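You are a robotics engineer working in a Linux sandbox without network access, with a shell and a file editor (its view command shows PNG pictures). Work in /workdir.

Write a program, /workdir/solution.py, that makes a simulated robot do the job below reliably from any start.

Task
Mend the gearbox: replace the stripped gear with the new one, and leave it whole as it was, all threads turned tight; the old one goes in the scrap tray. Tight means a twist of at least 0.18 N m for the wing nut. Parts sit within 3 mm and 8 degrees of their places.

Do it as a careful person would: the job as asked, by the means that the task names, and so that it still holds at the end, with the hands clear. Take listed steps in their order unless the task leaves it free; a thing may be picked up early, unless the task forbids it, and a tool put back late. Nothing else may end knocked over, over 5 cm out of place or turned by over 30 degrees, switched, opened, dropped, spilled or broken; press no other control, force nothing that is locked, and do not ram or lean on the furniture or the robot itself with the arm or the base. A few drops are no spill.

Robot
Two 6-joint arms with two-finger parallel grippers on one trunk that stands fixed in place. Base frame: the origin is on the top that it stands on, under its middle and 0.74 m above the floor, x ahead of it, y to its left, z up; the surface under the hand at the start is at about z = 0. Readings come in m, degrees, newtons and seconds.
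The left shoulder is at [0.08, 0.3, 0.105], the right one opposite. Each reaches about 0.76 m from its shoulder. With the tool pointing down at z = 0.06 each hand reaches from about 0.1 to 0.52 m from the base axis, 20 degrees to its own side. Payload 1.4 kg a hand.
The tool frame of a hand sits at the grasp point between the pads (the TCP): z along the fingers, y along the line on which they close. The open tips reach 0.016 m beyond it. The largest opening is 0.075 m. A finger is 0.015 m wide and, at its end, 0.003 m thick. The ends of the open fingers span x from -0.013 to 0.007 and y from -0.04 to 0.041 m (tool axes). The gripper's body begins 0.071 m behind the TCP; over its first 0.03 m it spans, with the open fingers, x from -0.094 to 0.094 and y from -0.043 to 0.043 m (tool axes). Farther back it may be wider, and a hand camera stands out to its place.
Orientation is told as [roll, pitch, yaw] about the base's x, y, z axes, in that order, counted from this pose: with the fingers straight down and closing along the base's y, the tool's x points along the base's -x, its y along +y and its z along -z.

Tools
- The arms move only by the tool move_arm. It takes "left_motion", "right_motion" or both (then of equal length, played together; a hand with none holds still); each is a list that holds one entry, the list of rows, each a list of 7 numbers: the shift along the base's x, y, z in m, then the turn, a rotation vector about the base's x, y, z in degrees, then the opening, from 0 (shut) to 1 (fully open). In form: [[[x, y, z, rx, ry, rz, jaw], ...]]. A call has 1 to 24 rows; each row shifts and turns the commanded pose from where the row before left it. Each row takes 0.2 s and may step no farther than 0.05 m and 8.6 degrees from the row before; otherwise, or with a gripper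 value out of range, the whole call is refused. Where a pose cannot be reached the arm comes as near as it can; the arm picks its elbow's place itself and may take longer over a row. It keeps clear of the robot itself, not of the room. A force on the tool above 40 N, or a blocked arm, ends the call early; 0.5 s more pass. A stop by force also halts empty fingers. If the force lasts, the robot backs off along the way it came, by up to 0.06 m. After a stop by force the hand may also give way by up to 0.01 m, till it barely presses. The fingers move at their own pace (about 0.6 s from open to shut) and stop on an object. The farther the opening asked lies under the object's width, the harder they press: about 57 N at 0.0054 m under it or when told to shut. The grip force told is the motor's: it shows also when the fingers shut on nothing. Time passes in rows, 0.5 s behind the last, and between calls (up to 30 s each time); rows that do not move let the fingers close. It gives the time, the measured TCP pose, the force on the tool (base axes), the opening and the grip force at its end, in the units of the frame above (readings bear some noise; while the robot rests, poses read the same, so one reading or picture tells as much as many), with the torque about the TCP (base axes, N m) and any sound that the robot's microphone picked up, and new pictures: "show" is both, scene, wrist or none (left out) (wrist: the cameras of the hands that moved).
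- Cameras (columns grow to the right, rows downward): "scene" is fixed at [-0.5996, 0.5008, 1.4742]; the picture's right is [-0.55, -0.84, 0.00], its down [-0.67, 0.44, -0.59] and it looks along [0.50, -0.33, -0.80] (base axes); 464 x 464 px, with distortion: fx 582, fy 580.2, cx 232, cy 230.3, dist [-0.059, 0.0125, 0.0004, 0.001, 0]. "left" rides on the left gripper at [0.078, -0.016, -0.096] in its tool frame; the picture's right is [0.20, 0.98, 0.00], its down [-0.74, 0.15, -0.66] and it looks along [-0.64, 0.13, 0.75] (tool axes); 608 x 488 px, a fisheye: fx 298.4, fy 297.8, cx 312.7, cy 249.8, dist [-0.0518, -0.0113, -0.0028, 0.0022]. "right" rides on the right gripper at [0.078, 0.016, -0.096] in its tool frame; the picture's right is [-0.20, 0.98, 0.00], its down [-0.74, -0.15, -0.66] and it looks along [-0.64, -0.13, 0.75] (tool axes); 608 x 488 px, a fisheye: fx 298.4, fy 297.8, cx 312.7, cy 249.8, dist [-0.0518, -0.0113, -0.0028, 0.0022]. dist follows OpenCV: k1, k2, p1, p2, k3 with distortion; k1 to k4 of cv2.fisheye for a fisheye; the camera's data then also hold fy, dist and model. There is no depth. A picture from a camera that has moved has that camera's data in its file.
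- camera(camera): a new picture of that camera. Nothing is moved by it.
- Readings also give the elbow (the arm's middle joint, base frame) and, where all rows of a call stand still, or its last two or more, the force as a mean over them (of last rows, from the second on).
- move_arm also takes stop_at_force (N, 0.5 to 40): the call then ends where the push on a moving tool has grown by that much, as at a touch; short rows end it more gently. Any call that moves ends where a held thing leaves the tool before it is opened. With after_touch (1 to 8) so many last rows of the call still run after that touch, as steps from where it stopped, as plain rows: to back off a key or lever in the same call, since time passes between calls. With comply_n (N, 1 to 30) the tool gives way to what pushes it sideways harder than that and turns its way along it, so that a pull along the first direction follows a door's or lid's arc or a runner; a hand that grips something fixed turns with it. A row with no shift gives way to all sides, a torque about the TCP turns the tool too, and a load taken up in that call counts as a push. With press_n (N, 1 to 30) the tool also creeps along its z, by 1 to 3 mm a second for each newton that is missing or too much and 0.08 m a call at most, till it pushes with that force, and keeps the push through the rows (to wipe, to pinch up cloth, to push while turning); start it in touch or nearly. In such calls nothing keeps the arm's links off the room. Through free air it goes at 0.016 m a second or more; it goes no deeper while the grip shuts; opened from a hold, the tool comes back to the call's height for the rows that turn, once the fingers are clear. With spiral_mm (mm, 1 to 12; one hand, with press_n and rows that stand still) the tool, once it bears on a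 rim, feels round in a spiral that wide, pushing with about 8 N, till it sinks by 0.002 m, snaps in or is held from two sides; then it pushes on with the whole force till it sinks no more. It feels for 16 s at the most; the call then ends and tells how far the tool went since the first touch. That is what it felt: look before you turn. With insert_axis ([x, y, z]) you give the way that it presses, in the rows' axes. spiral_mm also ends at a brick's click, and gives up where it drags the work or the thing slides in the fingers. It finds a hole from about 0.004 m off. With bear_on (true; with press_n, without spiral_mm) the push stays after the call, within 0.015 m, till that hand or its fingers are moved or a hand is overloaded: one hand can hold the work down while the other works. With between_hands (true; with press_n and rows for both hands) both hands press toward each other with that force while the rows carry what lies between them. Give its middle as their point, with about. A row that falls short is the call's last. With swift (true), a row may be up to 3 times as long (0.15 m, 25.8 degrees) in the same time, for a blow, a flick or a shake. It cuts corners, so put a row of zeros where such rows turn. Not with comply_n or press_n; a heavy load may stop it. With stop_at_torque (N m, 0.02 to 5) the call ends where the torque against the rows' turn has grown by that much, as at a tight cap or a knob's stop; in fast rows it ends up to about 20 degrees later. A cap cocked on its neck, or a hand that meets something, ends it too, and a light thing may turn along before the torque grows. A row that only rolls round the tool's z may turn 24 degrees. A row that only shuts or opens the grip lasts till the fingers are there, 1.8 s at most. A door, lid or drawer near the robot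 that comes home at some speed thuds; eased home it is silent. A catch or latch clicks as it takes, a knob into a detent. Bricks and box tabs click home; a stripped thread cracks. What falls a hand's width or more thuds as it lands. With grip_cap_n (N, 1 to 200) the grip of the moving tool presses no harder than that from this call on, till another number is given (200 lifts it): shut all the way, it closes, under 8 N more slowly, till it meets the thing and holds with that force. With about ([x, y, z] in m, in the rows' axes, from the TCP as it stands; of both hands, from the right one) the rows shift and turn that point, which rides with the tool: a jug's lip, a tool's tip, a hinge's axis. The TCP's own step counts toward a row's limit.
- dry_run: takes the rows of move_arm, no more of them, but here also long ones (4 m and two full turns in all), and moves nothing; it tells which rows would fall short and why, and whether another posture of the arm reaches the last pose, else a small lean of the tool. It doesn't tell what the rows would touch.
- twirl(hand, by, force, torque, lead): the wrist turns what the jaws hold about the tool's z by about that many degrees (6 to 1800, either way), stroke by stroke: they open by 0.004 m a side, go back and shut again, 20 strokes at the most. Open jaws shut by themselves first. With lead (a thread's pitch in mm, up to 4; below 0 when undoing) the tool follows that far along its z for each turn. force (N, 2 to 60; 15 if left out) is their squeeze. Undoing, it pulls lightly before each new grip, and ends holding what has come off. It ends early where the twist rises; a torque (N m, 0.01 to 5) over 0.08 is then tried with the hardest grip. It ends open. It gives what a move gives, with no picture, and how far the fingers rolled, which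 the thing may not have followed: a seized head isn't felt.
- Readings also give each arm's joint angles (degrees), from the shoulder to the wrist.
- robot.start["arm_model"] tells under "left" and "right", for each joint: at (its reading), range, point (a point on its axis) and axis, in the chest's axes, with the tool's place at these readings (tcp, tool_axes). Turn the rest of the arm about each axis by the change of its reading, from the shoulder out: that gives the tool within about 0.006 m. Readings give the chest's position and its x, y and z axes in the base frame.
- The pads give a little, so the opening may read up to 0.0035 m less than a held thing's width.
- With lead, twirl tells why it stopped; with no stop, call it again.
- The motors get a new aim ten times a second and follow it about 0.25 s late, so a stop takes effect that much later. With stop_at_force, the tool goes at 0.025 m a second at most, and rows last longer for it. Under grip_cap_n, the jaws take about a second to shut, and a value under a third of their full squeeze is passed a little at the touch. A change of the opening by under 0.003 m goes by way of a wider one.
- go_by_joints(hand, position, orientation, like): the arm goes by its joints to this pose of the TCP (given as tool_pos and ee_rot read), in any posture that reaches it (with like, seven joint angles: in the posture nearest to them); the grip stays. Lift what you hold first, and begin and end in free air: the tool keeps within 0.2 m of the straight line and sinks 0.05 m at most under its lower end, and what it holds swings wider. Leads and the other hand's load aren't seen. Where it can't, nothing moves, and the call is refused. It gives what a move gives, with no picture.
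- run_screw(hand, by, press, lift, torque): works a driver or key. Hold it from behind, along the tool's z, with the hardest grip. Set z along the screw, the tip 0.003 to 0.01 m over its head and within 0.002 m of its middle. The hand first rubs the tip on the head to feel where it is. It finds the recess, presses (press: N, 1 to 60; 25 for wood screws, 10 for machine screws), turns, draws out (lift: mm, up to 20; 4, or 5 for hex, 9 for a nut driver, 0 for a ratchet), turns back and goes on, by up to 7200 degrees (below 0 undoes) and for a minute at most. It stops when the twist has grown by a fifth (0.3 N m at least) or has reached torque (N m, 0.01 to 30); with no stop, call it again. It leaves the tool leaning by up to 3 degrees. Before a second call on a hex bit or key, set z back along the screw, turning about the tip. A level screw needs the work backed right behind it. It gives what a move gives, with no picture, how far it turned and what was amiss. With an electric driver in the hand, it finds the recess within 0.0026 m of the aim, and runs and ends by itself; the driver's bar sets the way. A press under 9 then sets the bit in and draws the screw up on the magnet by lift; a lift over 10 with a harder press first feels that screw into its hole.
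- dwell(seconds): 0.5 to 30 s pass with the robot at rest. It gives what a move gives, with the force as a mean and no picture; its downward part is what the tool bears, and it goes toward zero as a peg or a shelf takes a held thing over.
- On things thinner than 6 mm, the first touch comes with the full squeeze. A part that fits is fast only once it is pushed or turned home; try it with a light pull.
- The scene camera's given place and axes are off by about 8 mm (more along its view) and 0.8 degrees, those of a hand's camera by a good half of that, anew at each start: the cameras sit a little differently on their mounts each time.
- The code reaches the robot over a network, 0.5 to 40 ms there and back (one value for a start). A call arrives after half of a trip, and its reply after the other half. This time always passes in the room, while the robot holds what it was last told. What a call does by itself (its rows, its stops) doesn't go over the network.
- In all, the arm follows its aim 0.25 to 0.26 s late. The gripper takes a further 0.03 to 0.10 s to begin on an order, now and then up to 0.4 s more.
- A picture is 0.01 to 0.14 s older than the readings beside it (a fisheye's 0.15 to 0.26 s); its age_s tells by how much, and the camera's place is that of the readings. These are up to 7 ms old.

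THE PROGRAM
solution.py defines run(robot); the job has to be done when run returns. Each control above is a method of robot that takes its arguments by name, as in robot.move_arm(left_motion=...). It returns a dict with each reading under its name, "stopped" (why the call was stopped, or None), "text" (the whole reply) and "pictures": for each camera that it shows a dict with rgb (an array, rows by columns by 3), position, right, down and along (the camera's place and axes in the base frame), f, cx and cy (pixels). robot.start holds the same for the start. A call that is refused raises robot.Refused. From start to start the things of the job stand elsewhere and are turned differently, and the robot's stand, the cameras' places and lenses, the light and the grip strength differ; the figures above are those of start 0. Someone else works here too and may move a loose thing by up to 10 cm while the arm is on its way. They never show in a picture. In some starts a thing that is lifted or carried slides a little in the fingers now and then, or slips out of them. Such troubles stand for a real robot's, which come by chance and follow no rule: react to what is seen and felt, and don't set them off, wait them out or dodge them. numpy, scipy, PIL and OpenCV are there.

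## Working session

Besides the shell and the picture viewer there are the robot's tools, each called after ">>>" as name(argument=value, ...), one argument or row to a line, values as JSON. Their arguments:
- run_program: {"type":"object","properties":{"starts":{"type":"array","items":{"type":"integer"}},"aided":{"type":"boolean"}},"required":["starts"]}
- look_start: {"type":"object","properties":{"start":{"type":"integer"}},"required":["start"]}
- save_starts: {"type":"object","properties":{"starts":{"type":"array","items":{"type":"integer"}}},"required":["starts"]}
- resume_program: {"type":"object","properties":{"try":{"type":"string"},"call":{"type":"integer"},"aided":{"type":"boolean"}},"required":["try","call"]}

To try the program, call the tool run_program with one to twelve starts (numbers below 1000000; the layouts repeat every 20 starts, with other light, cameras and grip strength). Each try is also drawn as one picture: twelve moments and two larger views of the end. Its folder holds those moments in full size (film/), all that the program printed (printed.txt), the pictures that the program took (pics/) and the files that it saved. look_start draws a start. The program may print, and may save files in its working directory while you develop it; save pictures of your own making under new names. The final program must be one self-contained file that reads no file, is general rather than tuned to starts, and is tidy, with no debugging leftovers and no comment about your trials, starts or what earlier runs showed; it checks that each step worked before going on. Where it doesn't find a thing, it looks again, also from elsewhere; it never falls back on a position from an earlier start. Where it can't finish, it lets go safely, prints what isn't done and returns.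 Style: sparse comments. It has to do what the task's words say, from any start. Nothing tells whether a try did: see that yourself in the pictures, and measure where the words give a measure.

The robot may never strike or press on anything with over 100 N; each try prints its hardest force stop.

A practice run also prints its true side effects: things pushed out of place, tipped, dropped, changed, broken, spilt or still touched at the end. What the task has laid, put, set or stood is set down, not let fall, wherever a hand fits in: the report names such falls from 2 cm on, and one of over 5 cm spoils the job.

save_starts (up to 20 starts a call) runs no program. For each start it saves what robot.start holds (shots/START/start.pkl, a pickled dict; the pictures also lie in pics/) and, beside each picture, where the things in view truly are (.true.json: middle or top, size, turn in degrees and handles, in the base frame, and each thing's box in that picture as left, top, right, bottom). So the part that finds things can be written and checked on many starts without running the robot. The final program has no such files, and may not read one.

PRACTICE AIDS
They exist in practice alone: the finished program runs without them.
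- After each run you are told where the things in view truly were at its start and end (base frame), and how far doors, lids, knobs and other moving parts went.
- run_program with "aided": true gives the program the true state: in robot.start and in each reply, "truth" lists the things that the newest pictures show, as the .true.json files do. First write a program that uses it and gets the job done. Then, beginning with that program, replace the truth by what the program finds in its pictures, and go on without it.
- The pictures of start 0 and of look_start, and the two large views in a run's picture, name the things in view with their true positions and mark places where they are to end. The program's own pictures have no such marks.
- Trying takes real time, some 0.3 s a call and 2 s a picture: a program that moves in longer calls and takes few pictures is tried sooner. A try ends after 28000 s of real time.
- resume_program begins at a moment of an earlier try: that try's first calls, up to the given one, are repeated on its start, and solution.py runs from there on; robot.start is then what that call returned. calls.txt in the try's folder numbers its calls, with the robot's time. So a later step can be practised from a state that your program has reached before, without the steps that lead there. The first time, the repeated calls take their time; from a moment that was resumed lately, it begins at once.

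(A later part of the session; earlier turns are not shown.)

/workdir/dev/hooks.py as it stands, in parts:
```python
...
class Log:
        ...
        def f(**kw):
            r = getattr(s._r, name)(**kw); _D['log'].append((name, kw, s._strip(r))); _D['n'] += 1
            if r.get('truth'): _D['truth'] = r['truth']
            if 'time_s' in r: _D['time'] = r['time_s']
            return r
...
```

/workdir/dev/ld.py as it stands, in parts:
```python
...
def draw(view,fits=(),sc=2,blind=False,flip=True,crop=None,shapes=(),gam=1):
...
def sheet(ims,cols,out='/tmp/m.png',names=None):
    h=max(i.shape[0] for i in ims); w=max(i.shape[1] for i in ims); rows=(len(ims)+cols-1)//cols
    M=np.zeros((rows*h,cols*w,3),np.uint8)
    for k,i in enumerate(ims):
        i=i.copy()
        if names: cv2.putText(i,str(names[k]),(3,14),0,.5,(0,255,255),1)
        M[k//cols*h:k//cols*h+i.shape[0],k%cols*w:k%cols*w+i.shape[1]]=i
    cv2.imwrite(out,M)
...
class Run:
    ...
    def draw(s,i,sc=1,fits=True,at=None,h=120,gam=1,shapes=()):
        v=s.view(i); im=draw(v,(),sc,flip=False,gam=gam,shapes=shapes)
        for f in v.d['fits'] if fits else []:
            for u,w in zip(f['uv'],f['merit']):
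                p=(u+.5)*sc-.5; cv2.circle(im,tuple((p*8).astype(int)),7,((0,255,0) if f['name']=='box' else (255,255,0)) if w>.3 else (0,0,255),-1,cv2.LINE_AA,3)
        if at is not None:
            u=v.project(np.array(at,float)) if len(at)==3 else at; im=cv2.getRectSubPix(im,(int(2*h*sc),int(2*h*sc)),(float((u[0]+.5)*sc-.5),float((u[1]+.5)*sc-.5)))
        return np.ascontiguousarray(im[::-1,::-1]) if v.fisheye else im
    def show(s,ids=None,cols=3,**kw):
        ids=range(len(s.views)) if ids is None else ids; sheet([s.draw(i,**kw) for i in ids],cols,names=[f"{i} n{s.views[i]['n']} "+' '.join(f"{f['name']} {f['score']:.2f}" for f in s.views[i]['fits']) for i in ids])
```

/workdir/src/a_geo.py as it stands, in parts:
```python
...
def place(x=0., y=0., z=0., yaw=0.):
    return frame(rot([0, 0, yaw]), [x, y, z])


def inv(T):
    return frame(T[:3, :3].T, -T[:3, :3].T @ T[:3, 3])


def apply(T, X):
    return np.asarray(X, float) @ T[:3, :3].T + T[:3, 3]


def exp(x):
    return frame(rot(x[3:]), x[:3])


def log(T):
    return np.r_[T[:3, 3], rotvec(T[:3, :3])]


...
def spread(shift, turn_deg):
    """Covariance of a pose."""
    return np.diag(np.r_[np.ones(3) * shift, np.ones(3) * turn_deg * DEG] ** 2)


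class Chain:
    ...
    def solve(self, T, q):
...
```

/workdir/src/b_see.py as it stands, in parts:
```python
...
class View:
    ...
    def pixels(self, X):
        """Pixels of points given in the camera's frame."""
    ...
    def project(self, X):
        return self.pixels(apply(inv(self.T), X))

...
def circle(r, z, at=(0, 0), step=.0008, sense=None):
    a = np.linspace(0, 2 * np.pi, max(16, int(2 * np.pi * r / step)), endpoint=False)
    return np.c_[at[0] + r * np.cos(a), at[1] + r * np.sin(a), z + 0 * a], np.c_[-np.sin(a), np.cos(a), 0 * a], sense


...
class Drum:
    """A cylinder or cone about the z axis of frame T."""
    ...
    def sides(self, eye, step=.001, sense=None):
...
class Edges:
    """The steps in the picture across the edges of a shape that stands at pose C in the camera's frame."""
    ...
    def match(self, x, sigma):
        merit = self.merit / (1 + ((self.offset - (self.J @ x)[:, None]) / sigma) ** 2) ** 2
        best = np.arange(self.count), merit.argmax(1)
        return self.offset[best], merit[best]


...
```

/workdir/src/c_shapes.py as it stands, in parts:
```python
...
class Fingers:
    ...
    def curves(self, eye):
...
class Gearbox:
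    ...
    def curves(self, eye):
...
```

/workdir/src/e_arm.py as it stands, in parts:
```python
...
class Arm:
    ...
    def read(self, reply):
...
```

```bash
cd /workdir; cat exp/e4.py; echo ------; cat exp/e6.py; echo ------; cat exp/e7.py; echo -----; cat dev/ba.py; ls runs/012_start2 runs/012_start2/pics | head -80
```

```text
def least_tilt(A,p,spin=0):
    for t in np.arange(0,40,2.5)*DEG:
        if A.room(A.facing(p,t,spin))>0: return t
def at(xy,a,z): return place(*xy,z,a*DEG)@frame(DOWN,[-.0025,0,0])
def sweep(A,xy,a0,a1,z0,z1,step=23,**kw):
    n=int(abs(a1-a0)/step+.999)
    return A.move(*[at(xy,a0+(a1-a0)*t,z0+(z1-z0)*t) for t in np.arange(1,n+1)/n],step=1,swift=True,**kw)
def hyaw(A): return yaw_of(A.tool@frame(DOWN))/DEG
def undo(A,xy,a,hi,z,n=20):
    for k in range(n):
        z0=A.tool[2,3]
        sweep(A,xy,a,hi,z0,z0+.007,free=False,hold=0,opening=0); rise=A.tool[2,3]-z0
        dev_note('turned',k,A.reply['time_s'],'w',A.width,'rise',round(rise*1000,1),A.reply[A.side+'_force'],A.reply.get('heard'),A.error(at(xy,hi,z)),tr('wing nut'))
        if rise>.0045: return True
        z+=.0005; a=hi-180
        A.send([A.q+A.lead(np.zeros(6),1)],0)
        sweep(A,xy,hi,a,z,z,hold=0,opening=.052); e=A.error(at(xy,a,z)); dev_note('back',A.reply['time_s'],e)
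        if norm(e[:3])>.003: A.move(at(xy,a,z),hold=1)
def main(robot):
    arms=dev_load(robot); A=arms['left']; box=Gearbox(cap=False); xy=STUDS[0]
    A.move(at(xy,-75,.089),hold=2,opening=.052); A.settle(at(xy,-75,.089),.0015)
    ok=undo(A,xy,-75,88,.089); A.snap()
    if not ok: return
    T=A.tool; A.move(raised(T,.02),step=.005); A.snap()
    P=at((-.02,.2),30,.025); A.move(raised(P,.1)); A.move(raised(P,.015),hold=2); A.snap()
    A.move(raised(P,-.005),step=.004,hold=2,free=False); dev_note(brief(A.reply,'left'),A.tool[2,3]); A.rest(); A.grip(.06)
    A.move(raised(P,.03),step=.01); A.snap(); dev_note(tr('wing nut'))
    for yaw,dx,dy,z in [(-20,0,0,.06),(70,0,.02,.06),(-70,.03,0,.07)]:
        A.move(at((-.02+dx,.2+dy),yaw,z)); A.snap()
    A.move(A.facing([-.02,.2,.13])); A.move(A.facing([0,.073,.135],0)); A.locate(A.snap(),box)
    A.move(A.facing([0,.073,.11],0,40*DEG)); A.locate(A.snap(),box)
    A.move(A.facing([0,.073,.14],0));A.move(A.facing([-.02,.25,.15],0))
    dev_mark('nut1',arms)
    A=arms['right']; xy=STUDS[1]; b=A.bearing(xy)/DEG; dev_note('bearing',b,[(a,round(A.room(at(xy,a,.095))/DEG,1)) for a in range(-90,200,10)])
    A.move(A.facing([-.02,-.1,.15],12*DEG),opening=.052); A.locate(A.snap(),box)
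    A.move(at(xy,0,.11)); A.locate(A.snap(),box); A.move(at(xy,0,.086),step=.01); A.locate(A.snap(),box); A.settle(at(xy,0,.086),.001)
    ok=undo(A,xy,0,b+112,.086); A.snap()
    if not ok: return
    T=A.tool; A.move(raised(T,.02),step=.005); A.snap()
    P=at((-.04,-.14),60,.025+PLATE_TOP); A.move(raised(P,.075)); A.move(raised(P,.015),hold=2); A.locate(A.snap(),box)
    A.move(raised(P,-.005),step=.004,hold=2,free=False); dev_note(brief(A.reply,'right'),A.tool[2,3]); A.rest(); A.grip(.06)
    A.move(raised(P,.03),step=.01); A.locate(A.snap(),box); dev_note(tr('wing nut'))
    A.move(raised(P,.1)); A.locate(A.snap(),box); A.move(A.facing([-.02,-.3,.15],0))
    dev_mark('nut2',arms)
------
def least_tilt(A,p,spin=0):
    for t in np.arange(0,40,2.5)*DEG:
        if A.room(A.facing(p,t,spin))>0: return t
def at(xy,a,z): return place(*xy,z,a*DEG)@frame(DOWN,[-.0025,0,0])
def sweep(A,xy,a0,a1,z0,z1,step=23,**kw):
    n=int(abs(a1-a0)/step+.999)
    return A.move(*[at(xy,a0+(a1-a0)*t,z0+(z1-z0)*t) for t in np.arange(1,n+1)/n],step=1,swift=True,**kw)
def hyaw(A): return yaw_of(A.tool@frame(DOWN))/DEG
def undo(A,xy,a,hi,z,n=20):
    for k in range(n):
        z0=A.tool[2,3]
        sweep(A,xy,a,hi,z0,z0+.007,free=False,hold=0,opening=0); rise=A.tool[2,3]-z0
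        dev_note('turned',k,A.reply['time_s'],'w',A.width,'rise',round(rise*1000,1),A.reply[A.side+'_force'],A.reply.get('heard'),A.error(at(xy,hi,z)),tr('wing nut'))
        if rise>.0045: return True
        z+=.0005; a=hi-180
        A.send([A.q+A.lead(np.zeros(6),1)],0)
        sweep(A,xy,hi,a,z,z,hold=0,opening=.052); e=A.error(at(xy,a,z)); dev_note('back',A.reply['time_s'],e)
        if norm(e[:3])>.003: A.move(at(xy,a,z),hold=1)
def hand(p,yaw,t): return frame(rot([0,0,yaw*DEG])@rot([0,-t*DEG,0])@DOWN,p)
def main(robot):
    arms=dev_load(robot); A=arms['left']; box=Gearbox(cap=False)
    t=next(t for t in np.arange(0,40,2.5) if A.room(hand([0,0,.165],0,t))>0); dev_note('tilt',t)
    T=hand([0,0,.085],0,t)
    A.move(hand([0,.1,.16],0,t),opening=.075); A.move(raised(T,.065)); A.locate(A.snap(),box)
    A.move(T,step=.01); A.locate(A.snap(),box); A.settle(T,.001); A.rest(); A.grip(0); dev_note(brief(A.reply,'left')); A.locate(A.snap(),box)
    A.move(raised(T,.02),step=.004,free=False); dev_note(brief(A.reply,'left'),A.error(raised(T,.02)),tr('gearbox cover')); A.snap()
    A.move(raised(T,.078),step=.008,free=False); dev_note(brief(A.reply,'left'),A.error(raised(T,.078))); A.snap(); dev_note(tr('gearbox cover'))
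    P=hand([-.17,.38,.085-.056],60,t)
    A.move(raised(hand([-.03,.15,.16],10,t),0)); A.snap(); A.move(raised(P,.12)); A.snap();A.move(raised(P,.02),hold=2)
    A.move(raised(P,-.005),step=.004,hold=2,free=False); dev_note(brief(A.reply,'left'),A.tool[2,3]); A.rest(); A.grip(.075); A.snap()
    A.move(raised(P,.05),step=.01); A.snap(); dev_note(tr('gearbox cover'))
    A.move(raised(P,.12)); A.snap()
    box=Gearbox(cover=False,cap=False)
    for p,yaw,t in [([-.04,.06,.16],-39,5),([0,0,.15],-39,5),([.02,-.02,.14],0,0),([0,0,.15],-90,5),([-.07,.06,.12],-39,25)]:
        A.move(hand(p,yaw,t)); A.locate(A.snap(),box)
    dev_note(_D['truth'])
    A.move(hand([-.04,.06,.16],-39,5))
    dev_mark('open',arms)
------
def least_tilt(A,p,spin=0):
    for t in np.arange(0,40,2.5)*DEG:
        if A.room(A.facing(p,t,spin))>0: return t
def at(xy,a,z): return place(*xy,z,a*DEG)@frame(DOWN,[-.0025,0,0])
def sweep(A,xy,a0,a1,z0,z1,step=23,**kw):
    n=int(abs(a1-a0)/step+.999)
    return A.move(*[at(xy,a0+(a1-a0)*t,z0+(z1-z0)*t) for t in np.arange(1,n+1)/n],step=1,swift=True,**kw)
def hyaw(A): return yaw_of(A.tool@frame(DOWN))/DEG
def undo(A,xy,a,hi,z,n=20):
    for k in range(n):
        z0=A.tool[2,3]
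        sweep(A,xy,a,hi,z0,z0+.007,free=False,hold=0,opening=0); rise=A.tool[2,3]-z0
        dev_note('turned',k,A.reply['time_s'],'w',A.width,'rise',round(rise*1000,1),A.reply[A.side+'_force'],A.reply.get('heard'),A.error(at(xy,hi,z)),tr('wing nut'))
        if rise>.0045: return True
        z+=.0005; a=hi-180
        A.send([A.q+A.lead(np.zeros(6),1)],0)
        sweep(A,xy,hi,a,z,z,hold=0,opening=.052); e=A.error(at(xy,a,z)); dev_note('back',A.reply['time_s'],e)
        if norm(e[:3])>.003: A.move(at(xy,a,z),hold=1)
def hand(p,yaw,t): return frame(rot([0,0,yaw*DEG])@rot([0,-t*DEG,0])@DOWN,p)
def main(robot):
    arms=dev_load(robot); A=arms['left']; box=Gearbox(cover=False,cap=False)
    T=hand([0,0,.086],-39,0)
    A.move(raised(T,.06),opening=.06); A.move(T,step=.01); A.locate(A.snap(),box); A.settle(T,.001); A.rest(); A.grip(0); dev_note(brief(A.reply,'left')); A.locate(A.snap(),box)
    A.move(raised(T,.06),step=.008,free=False); dev_note(brief(A.reply,'left'),A.error(raised(T,.06))); A.locate(A.snap(),box); dev_note(tr('shaft bearing'))
    P=hand([.06,.33,.086-.069],20,0)
    A.move(raised(P,.12)); A.snap();A.move(raised(P,.02),hold=2)
    A.move(raised(P,-.005),step=.004,hold=2,free=False); dev_note(brief(A.reply,'left'),A.tool[2,3]); A.rest(); A.grip(.075); A.snap()
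    A.move(raised(P,.04),step=.01); A.snap(); dev_note(tr('shaft bearing'))
    A.move(raised(P,.11)); A.snap()
    for p,yaw,t in [([.06,.193,.1],0,0),([.06,.193,.07],40,10),([.03,.193,.13],-40,0)]:
        A.move(hand(p,yaw,t)); A.locate(A.snap(),box)
    A.move(hand([0,.25,.15],0,0))
    A=arms['right']; b=A.bearing([0,0])/DEG
    t=next(t for t in np.arange(0,40,2.5) if A.room(hand([0,0,.165],b,t))>0); dev_note('tilt',t,b)
    T=hand([0,0,.066],b,t)
    A.move(raised(T,.095),opening=.06); A.locate(A.snap(),box); A.move(T,step=.012); A.locate(A.snap(),box); A.settle(T,.001); A.rest(); A.grip(0); dev_note(brief(A.reply,'right')); A.locate(A.snap(),box)
    A.move(raised(T,.03),step=.005,free=False); dev_note(brief(A.reply,'right'),A.error(raised(T,.03)),tr('stripped gear')); A.snap()
    A.move(raised(T,.1),step=.008,free=False); dev_note(brief(A.reply,'right'),A.error(raised(T,.1)),tr('stripped gear')); A.snap()
    P=hand([.01,-.32,.066-.033+.004],17,t)
    A.move(raised(P,.125)); A.snap(); A.move(raised(P,.02),hold=2); A.snap()
    A.move(raised(P,-.005),step=.004,hold=2,free=False); dev_note(brief(A.reply,'right'),A.tool[2,3]); A.rest(); A.grip(.06)
    A.move(raised(P,.08),step=.02); A.snap(); dev_note(tr('stripped gear'))
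    A.move(hand([-.04,-.08,.16],50,15)); A.locate(A.snap(),box); A.move(hand([-.03,-.3,.15],10,5))
    A=arms['left']
    for p,yaw,t in [([-.04,.06,.16],-39,5),([0,0,.15],-39,5),([.02,-.02,.14],0,0),([0,0,.15],-90,5),([-.07,.06,.12],-39,25),([.03,-.03,.15],-39,8)]:
        A.move(hand(p,yaw,t)); A.locate(A.snap(),box)
    A.move(hand([0,.15,.15],0,0))
    dev_mark('bare',arms)
-----
def bundle(views,mk,G,keys,sig=1.5,S=5,prior=0.003):
    # views: dicts with C,T,others,W,T0
    n=len(keys); Hs=np.eye(n)/prior**2; bs=np.zeros(n); keep=[]; sc=[]
    for v in views:
        C,T=v['C'],v['T']; o=inv(T)[:3,3]; cu,sol=mk(G,v)(o)
        M=measure(C,cu,T,[(sol,T,-.0003),*v['others']],S,v.get('mask'))
        if M is None: continue
        d,w=pick(M,np.zeros(len(M['uv'])),sig); sc.append(w.mean()); v['sc']=w.mean(); M['d']=d;M['res']=d;M['w']=w; v['M']=M; w=w*.3; J=jac(C,T,M['X'],M['n']); B=[]
        for k in keys:
            G2=dict(G); G2[k]+=1e-5; X=np.vstack([c[0] for c in mk(G2,v)(o)[0]])[M['i']]
            B.append(((C.pc(ap(T,X))-M['uv'])*M['n']).sum(1)/1e-5)
        B=np.array(B).T; A=J.T@(J*w[:,None])+v['W']; Cc=J.T@(B*w[:,None]); a=J.T@(w*d)-v['W']@lg(inv(v['T0'])@T); Ai=np.linalg.inv(A)
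        Hs+=B.T@(B*w[:,None])-Cc.T@Ai@Cc; bs+=B.T@(w*d)-Cc.T@Ai@a; keep.append((v,Ai,a,Cc))
    g=np.linalg.solve(Hs,bs)
    for v,Ai,a,Cc in keep: v['T']=v['T']@ex(Ai@(a-Cc@g))
    for k,x in zip(keys,g): G[k]+=x
    return np.mean(sc),dict(zip(keys,np.sqrt(np.diag(np.linalg.inv(Hs)))))
runs/012_start2:
calls.txt
dev.txt
film
film.png
log.pkl
mark_bare_370.pkl
pics
printed.txt
solution.py

runs/012_start2/pics:
354_left.json
354_left.png
359_left.json
359_left.png
361_left.json
361_left.png
364_left.json
364_left.png
369_left.json
369_left.png
371_left.json
371_left.png
373_left.json
373_left.png
375_left.json
375_left.png
377_left.json
377_left.png
379_left.json
379_left.png
382_right.json
382_right.png
385_right.json
385_right.png
394_right.json
394_right.png
396_right.json
396_right.png
398_right.json
398_right.png
400_right.json
400_right.png
402_right.json
402_right.png
408_right.json
408_right.png
410_right.json
410_right.png
413_left.json
413_left.png
415_left.json
415_left.png
417_left.json
417_left.png
419_left.json
419_left.png
421_left.json
421_left.png
423_left.json
423_left.png
```

View /workdir/start0/pics/000_scene.png

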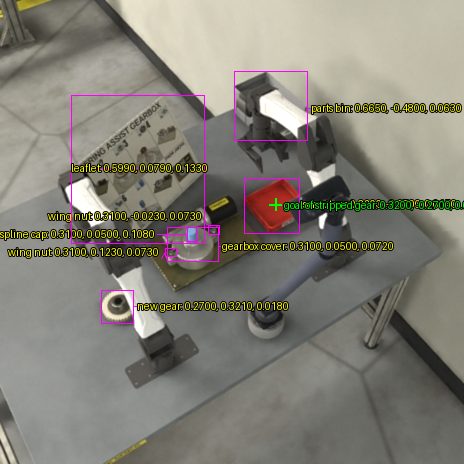

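```bash
cd /workdir; cat > /tmp/a.py <<'E'
exec(open('dev/ld.py').read())
R=Run('012_start2'); print(len(R.views)); 
for i,v in enumerate(R.views): print(i,v['n'],v['side'],v['T'][:3,3].round(3),round(v['width'],4),[(f['name'],round(f['score'],2)) for f in v['fits']])
R.show([18,19,20,21,22,23],cols=3,sc=2,at=(0,0,.06),h=130,fits=False)
E
python /tmp/a.py; cat runs/012_start2/printed.txt | head -30
```

```text
25
0 303 left [-0.074  0.039  0.174] 0.0597 [('box', np.float64(0.73))]
1 308 left [-0.073  0.039  0.175] 0.0383 [('box', np.float64(0.71))]
2 310 left [-0.073  0.04   0.235] 0.0383 [('box', np.float64(0.66))]
3 312 left [-0.014  0.292  0.224] 0.0383 []
4 317 left [-0.015  0.295  0.111] 0.0749 []
5 319 left [-0.012  0.289  0.146] 0.0749 []
6 321 left [-0.012  0.287  0.217] 0.0749 []
7 323 left [-0.023  0.176  0.19 ] 0.0749 [('box', np.float64(0.74))]
8 325 left [-0.006  0.116  0.143] 0.0749 [('box', np.float64(0.51))]
9 327 left [-0.045  0.233  0.222] 0.0749 [('box', np.float64(0.72))]
10 330 right [-0.079 -0.077  0.22 ] 0.0597 [('box', np.float64(0.62))]
11 332 right [-0.079 -0.082  0.129] 0.0597 [('box', np.float64(0.46))]
12 341 right [-0.08  -0.08   0.129] 0.0376 [('box', np.float64(0.43))]
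13 343 right [-0.075 -0.077  0.134] 0.0376 []
14 345 right [-0.077 -0.08   0.213] 0.0376 []
15 347 right [-0.108 -0.337  0.217] 0.0376 []
16 349 right [-0.108 -0.335  0.108] 0.0376 []
17 354 right [-0.103 -0.335  0.179] 0.0597 []
18 356 right [-0.124 -0.147  0.225] 0.0597 [('box', np.float64(0.8))]
19 359 left [-0.117  0.105  0.24 ] 0.0749 [('box', np.float64(0.78))]
20 361 left [-0.08   0.045  0.231] 0.0749 [('box', np.float64(0.66))]
21 363 left [-0.063 -0.035  0.229] 0.0749 [('box', np.float64(0.67))]
22 365 left [-0.016  0.089  0.231] 0.0749 [('box', np.float64(0.76))]
23 367 left [-0.168  0.12   0.167] 0.0749 [('box', np.float64(0.62))]
24 369 left [-0.051  0.013  0.227] 0.0749 [('box', np.float64(0.48))]
```

View /tmp/m.png

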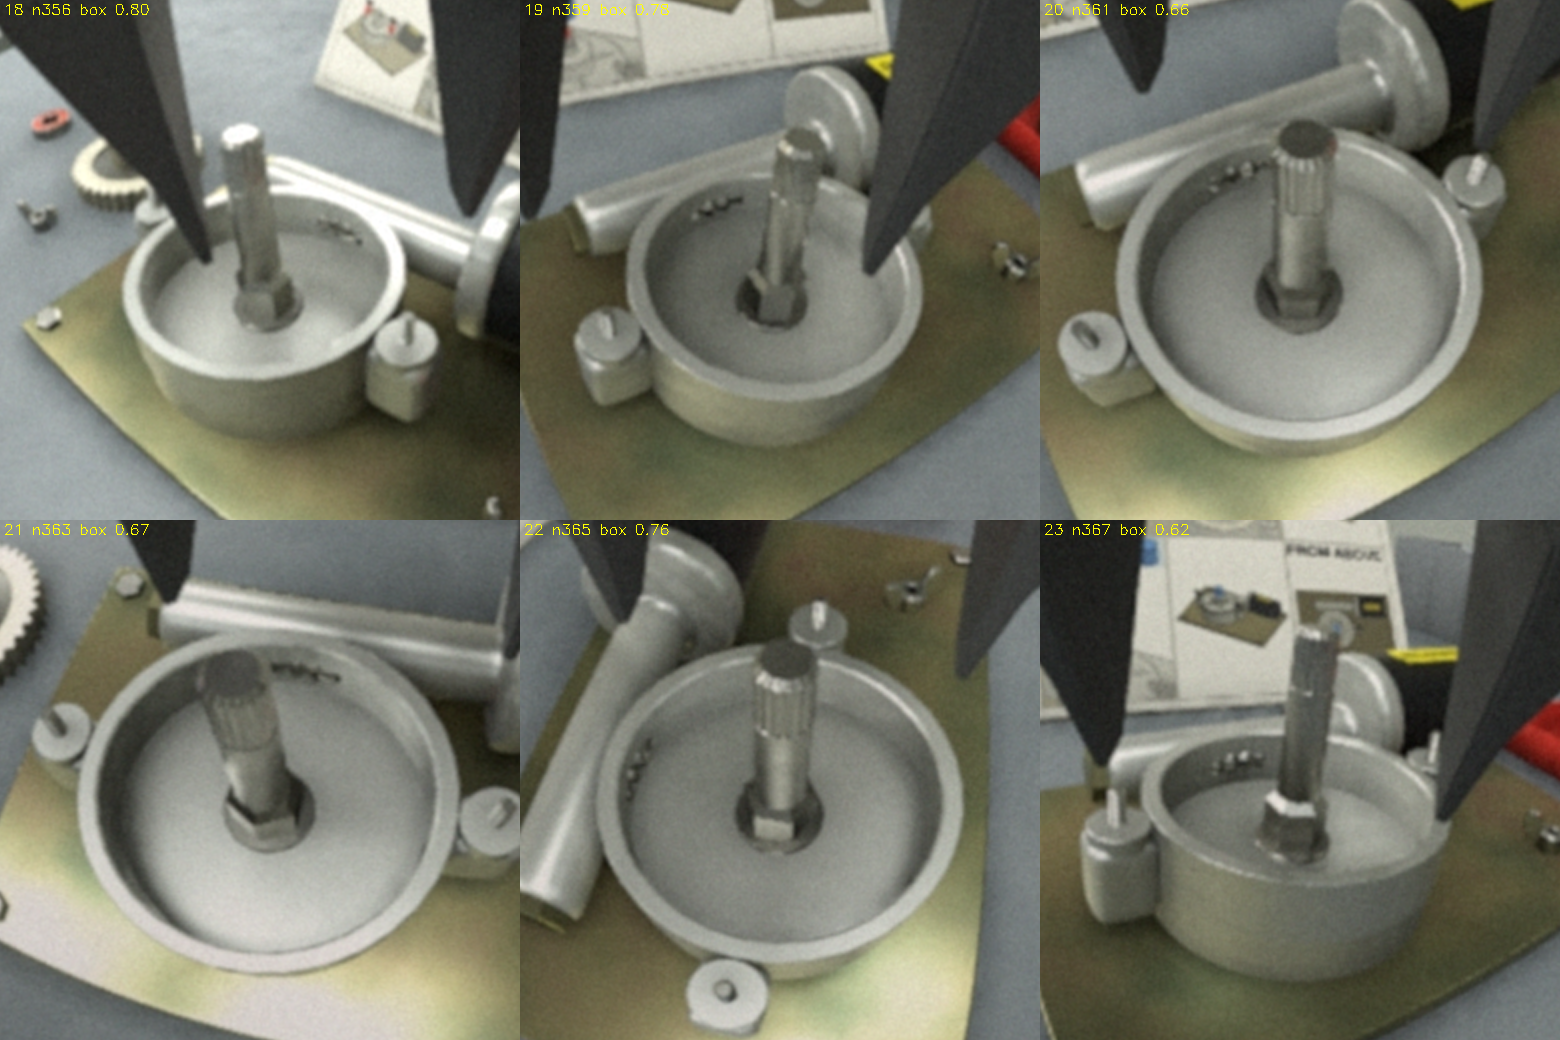

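```bash
cd /workdir; cat > dev/ba2.py <<'E'
from scipy.spatial import cKDTree
class Sh:
    def __init__(s,curves,solids): s.curves,s.solids=curves,solids
def bundle(items,mk,G,keys,sig=1.5,reach=5,prior=.003):
    # items: dict(view,C,C0,W,others)
    n=len(keys); Hs=np.eye(n)/prior**2; bs=np.zeros(n); keep=[]; sc=[]
    for v in items:
        view,C=v['view'],v['C']; sh=mk(G,v); e=Edges(view,sh,C,reach,v.get('others',()))
        if e.count<6: continue
        d,w=e.match(np.zeros(6),sig); v['sc']=w.mean(); sc.append(w.mean()); v['F']=type('F',(),dict(C=C,edges=e,count=e.count,merit=w,d=d))
        w=w*.3; eye=inv(C)[:3,3]; B=[]
        for k in keys:
            G2=dict(G); h=1e-4; G2[k]+=h; cu=mk(G2,v).curves(eye); b=np.zeros(e.count)
            for c in np.unique(e.curve):
                m=e.curve==c; X,D=cu[c][:2]; j=cKDTree(X).query(e.X[m])[1]; P=X[j]+D[j]*((e.X[m]-X[j])*D[j]).sum(1)[:,None]
                b[m]=((view.pixels(apply(C,P))-e.uv[m])*e.normal[m]).sum(1)/h
            B.append(b)
        B=np.array(B).reshape(n,-1).T if n else np.zeros((e.count,0)); J=e.J; A=J.T@(J*w[:,None])+v['W']; Cc=J.T@(B*w[:,None]); a=J.T@(w*d)-v['W']@log(inv(v['C0'])@C); Ai=np.linalg.inv(A)
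        Hs+=B.T@(B*w[:,None])-Cc.T@Ai@Cc; bs+=B.T@(w*d)-Cc.T@Ai@a; keep.append((v,Ai,a,Cc))
    g=np.linalg.solve(Hs,bs) if n else np.zeros(0)
    for v,Ai,a,Cc in keep: v['C']=v['C']@exp(Ai@(a-Cc@g))
    for k,x in zip(keys,g): G[k]+=x
    return np.mean(sc),dict(zip(keys,np.sqrt(np.diag(np.linalg.inv(Hs))))) if n else {}
def percurve(items):
    acc={}
    for v in items:
        if 'F' not in v: continue
        F=v['F']
        for c in np.unique(F.edges.curve): acc.setdefault(c,[]).append(F.merit[F.edges.curve==c])
    return {int(c):(round(float(np.concatenate(m).mean()),2),len(np.concatenate(m))) for c,m in sorted(acc.items())}
def report(G,sd): print(' '.join(f'{k}={G[k]*1000:.2f}({sd[k]*1000:.2f})' for k in sd))
E
cat > /tmp/a.py <<'E'
exec(open('dev/ld.py').read()); exec(open('dev/ba2.py').read())
R=Run('012_start2')
G=dict(ro=.0602,rz=.056,ri=.054,sr=.0085,sz=.12,tr=.007,lr=.011,lz=.056,ly=.073,ur=.0028,uz=.069,fr=.015,fz=.033,spz=.095)
def mk(G,v):
    base=Gearbox(False,False)
    shaft=Drum(G['sr'],.05,G['sz']-.003); lugs=[Drum(G['lr'],.02,G['lz'],place(0,s*G['ly'])) for s in (1,-1)]; studs=[Drum(G['ur'],.057,G['uz'],place(0,s*G['ly'])) for s in (1,-1)]
    def cu(eye):
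        return [circle(G['ro'],G['rz'],step=.0012),circle(G['ri'],G['rz'],step=.0012),*shaft.sides(eye),circle(G['tr'],G['sz'],step=.0005),*[circle(G['lr'],G['lz'],(0,s*G['ly']),step=.0006) for s in (1,-1)],*studs[0].sides(eye,.0005),*studs[1].sides(eye,.0005),*base.curves(eye)]
    return Sh(cu,base.solids[:4]+[shaft,*lugs,*studs])
items=[dict(view=R.view(i),C=inv(R.views[i]['T']),C0=inv(R.views[i]['T']),W=np.linalg.inv(spread(.002,.4))) for i in range(18,25)]
keys=['ro','rz','ri','sr','sz','tr','lr','lz','ly','ur']
for sig in (3,3,2,2,1.5,1.2,1.2,1.2):
    s,sd=bundle(items,mk,G,keys,sig,int(2*sig+2)); 
print(s); report(G,sd); print(percurve(items))
pickle.dump([v['C'] for v in items],open('/tmp/Cs.pkl','wb'))
sheet([draw(v['view'],[v['F']],3,crop=(v['view'].project(np.array([0,0,.07])),100)) for v in items[1:]],3)
E
python /tmp/a.py
```

```text
0.6860726531142858
ro=61.22(0.08) rz=56.02(0.19) ri=54.21(0.08) sr=8.39(0.07) sz=121.32(0.26) tr=6.29(0.08) lr=11.53(0.06) lz=56.46(0.23) ly=73.47(0.11) ur=3.01(0.10)
{0: (0.69, 980), 1: (0.6, 860), 2: (0.64, 203), 3: (0.65, 203), 4: (0.63, 262), 5: (0.75, 361), 6: (0.77, 303), 7: (0.75, 60), 8: (0.77, 67), 9: (0.45, 50), 10: (0.52, 60), 11: (0.88, 225), 12: (0.66, 202), 13: (0.78, 257), 14: (0.76, 447), 15: (0.67, 167), 16: (0.47, 85), 17: (0.43, 80), 18: (0.43, 87), 19: (0.59, 67), 20: (0.76, 78), 21: (0.83, 20), 22: (0.81, 85), 23: (0.93, 25), 24: (0.96, 70)}
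```

View /tmp/m.png

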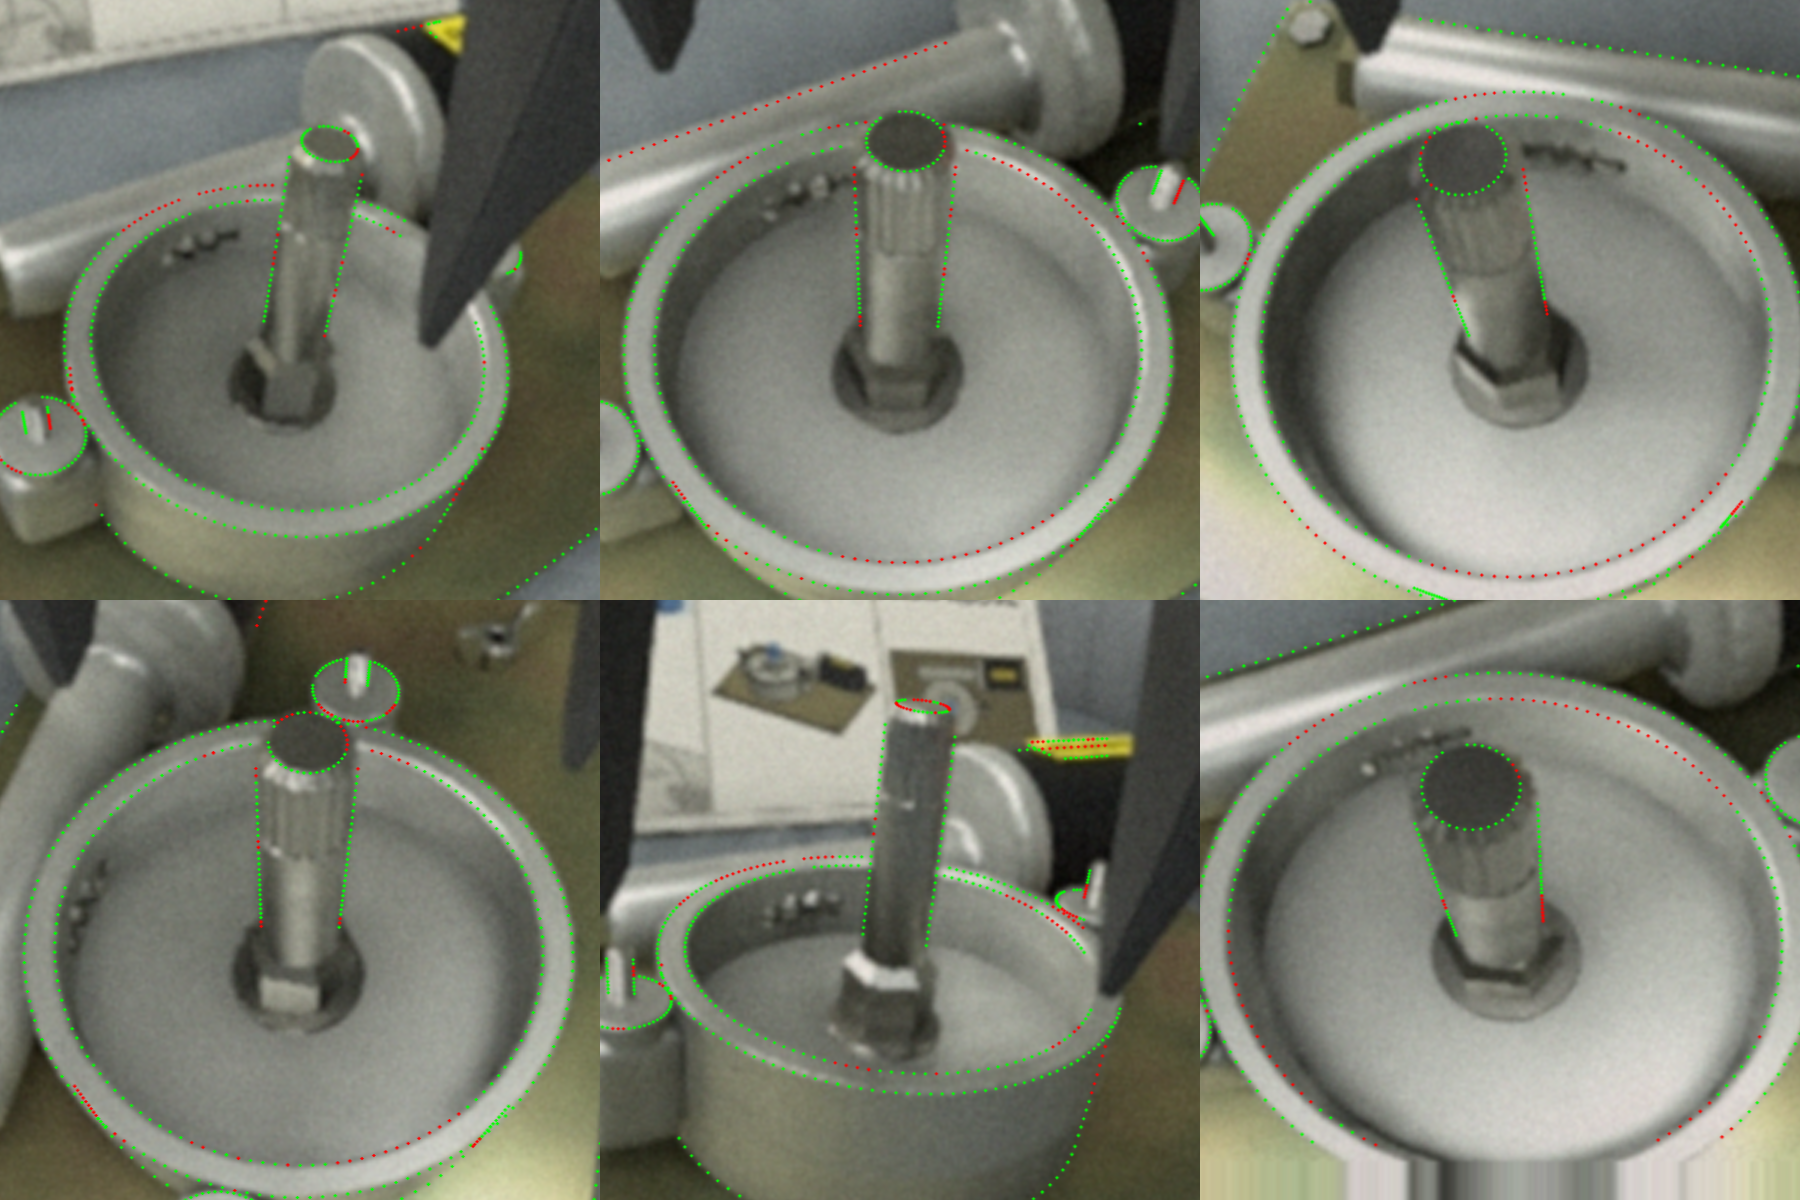

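```bash
cd /workdir; cat > /tmp/a.py <<'E'
exec(open('dev/ld.py').read())
R=Run('012_start2')
g=(.061,.193,.02)
ims=[R.draw(7,3,False,g,100),R.draw(8,2,False,g,150),R.draw(9,3,False,g,100),R.draw(10,3,False,(0,0,.06),100),R.draw(12,2,False,(0,0,.06),150),R.draw(14,2,False,(0,0,.14),150)]
sheet(ims,3)
E
python /tmp/a.py
```

```text
(no output)
```

View /tmp/m.png

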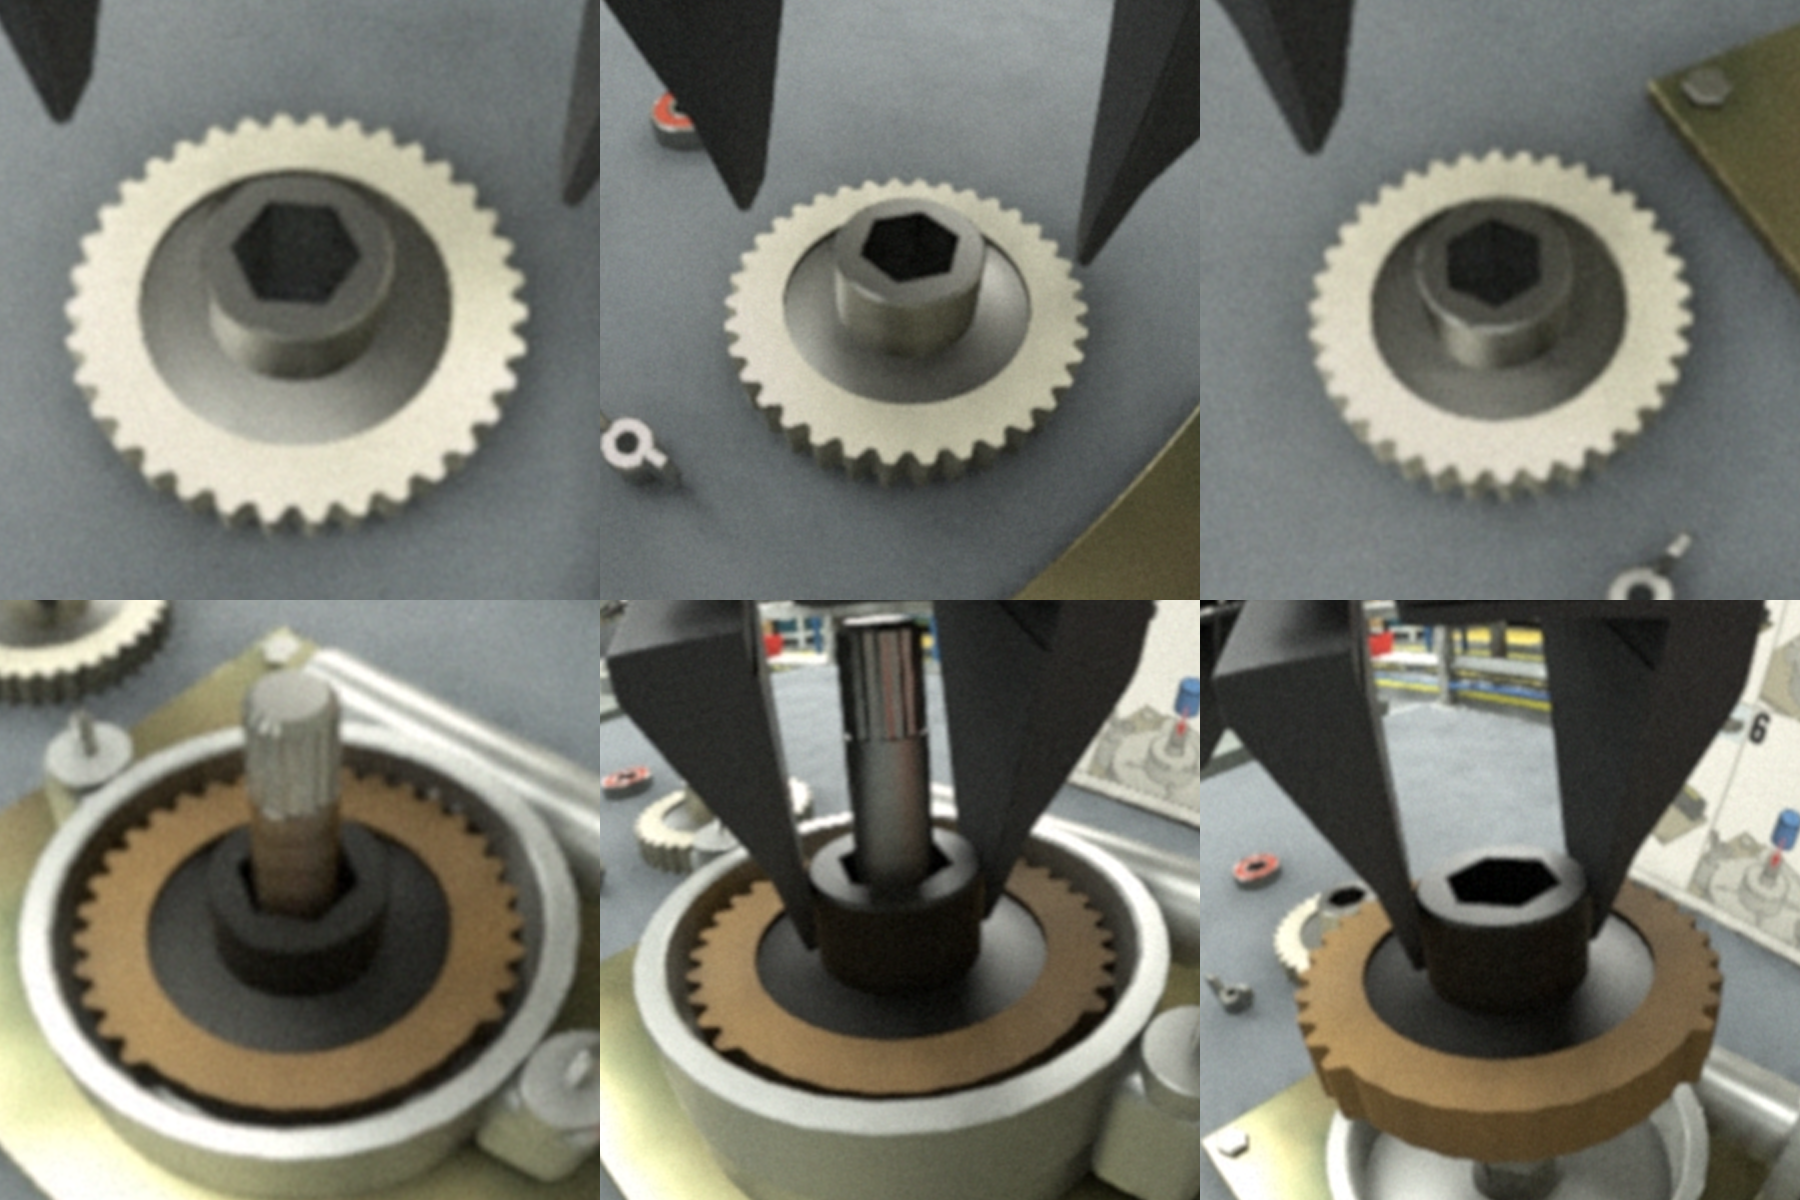

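```bash
cd /workdir; cat > /tmp/a.py <<'E'
exec(open('dev/ld.py').read())
R=Run('011_start2')
for i,v in enumerate(R.views): print(i,v['n'],v['side'],v['T'][:3,3].round(3),round(v['width'],4))
S=Run('012_start2')
g=(-.174,.378,.01)
ims=[R.draw(0,2,False,(0,0,.07),150),R.draw(4,2,False,(0,0,.14),150),R.draw(9,2,False,g,150),R.draw(10,3,False,(0,0,.08),100),S.draw(2,3,False,(0,0,.135),100),S.draw(5,4,False,(.056,.33,.01),75)]
sheet(ims,3)
E
python /tmp/a.py
```

```text
0 262 left [-0.082 -0.016  0.239] 0.0749
1 264 left [-0.082 -0.017  0.174] 0.0749
2 272 left [-0.082 -0.015  0.174] 0.0505
3 274 left [-0.081 -0.016  0.19 ] 0.0505
4 276 left [-0.08  -0.016  0.247] 0.0505
5 278 left [-0.108  0.12   0.249] 0.0505
6 280 left [-0.199  0.305  0.234] 0.0505
7 285 left [-0.199  0.304  0.12 ] 0.0746
8 287 left [-0.199  0.304  0.171] 0.0746
9 289 left [-0.198  0.303  0.241] 0.0746
10 291 left [-0.123  0.105  0.244] 0.0746
11 293 left [-0.081  0.042  0.23 ] 0.0746
12 295 left [-0.064 -0.034  0.229] 0.0746
13 297 left [-0.015  0.09   0.234] 0.0746
14 299 left [-0.169  0.121  0.167] 0.0746
```

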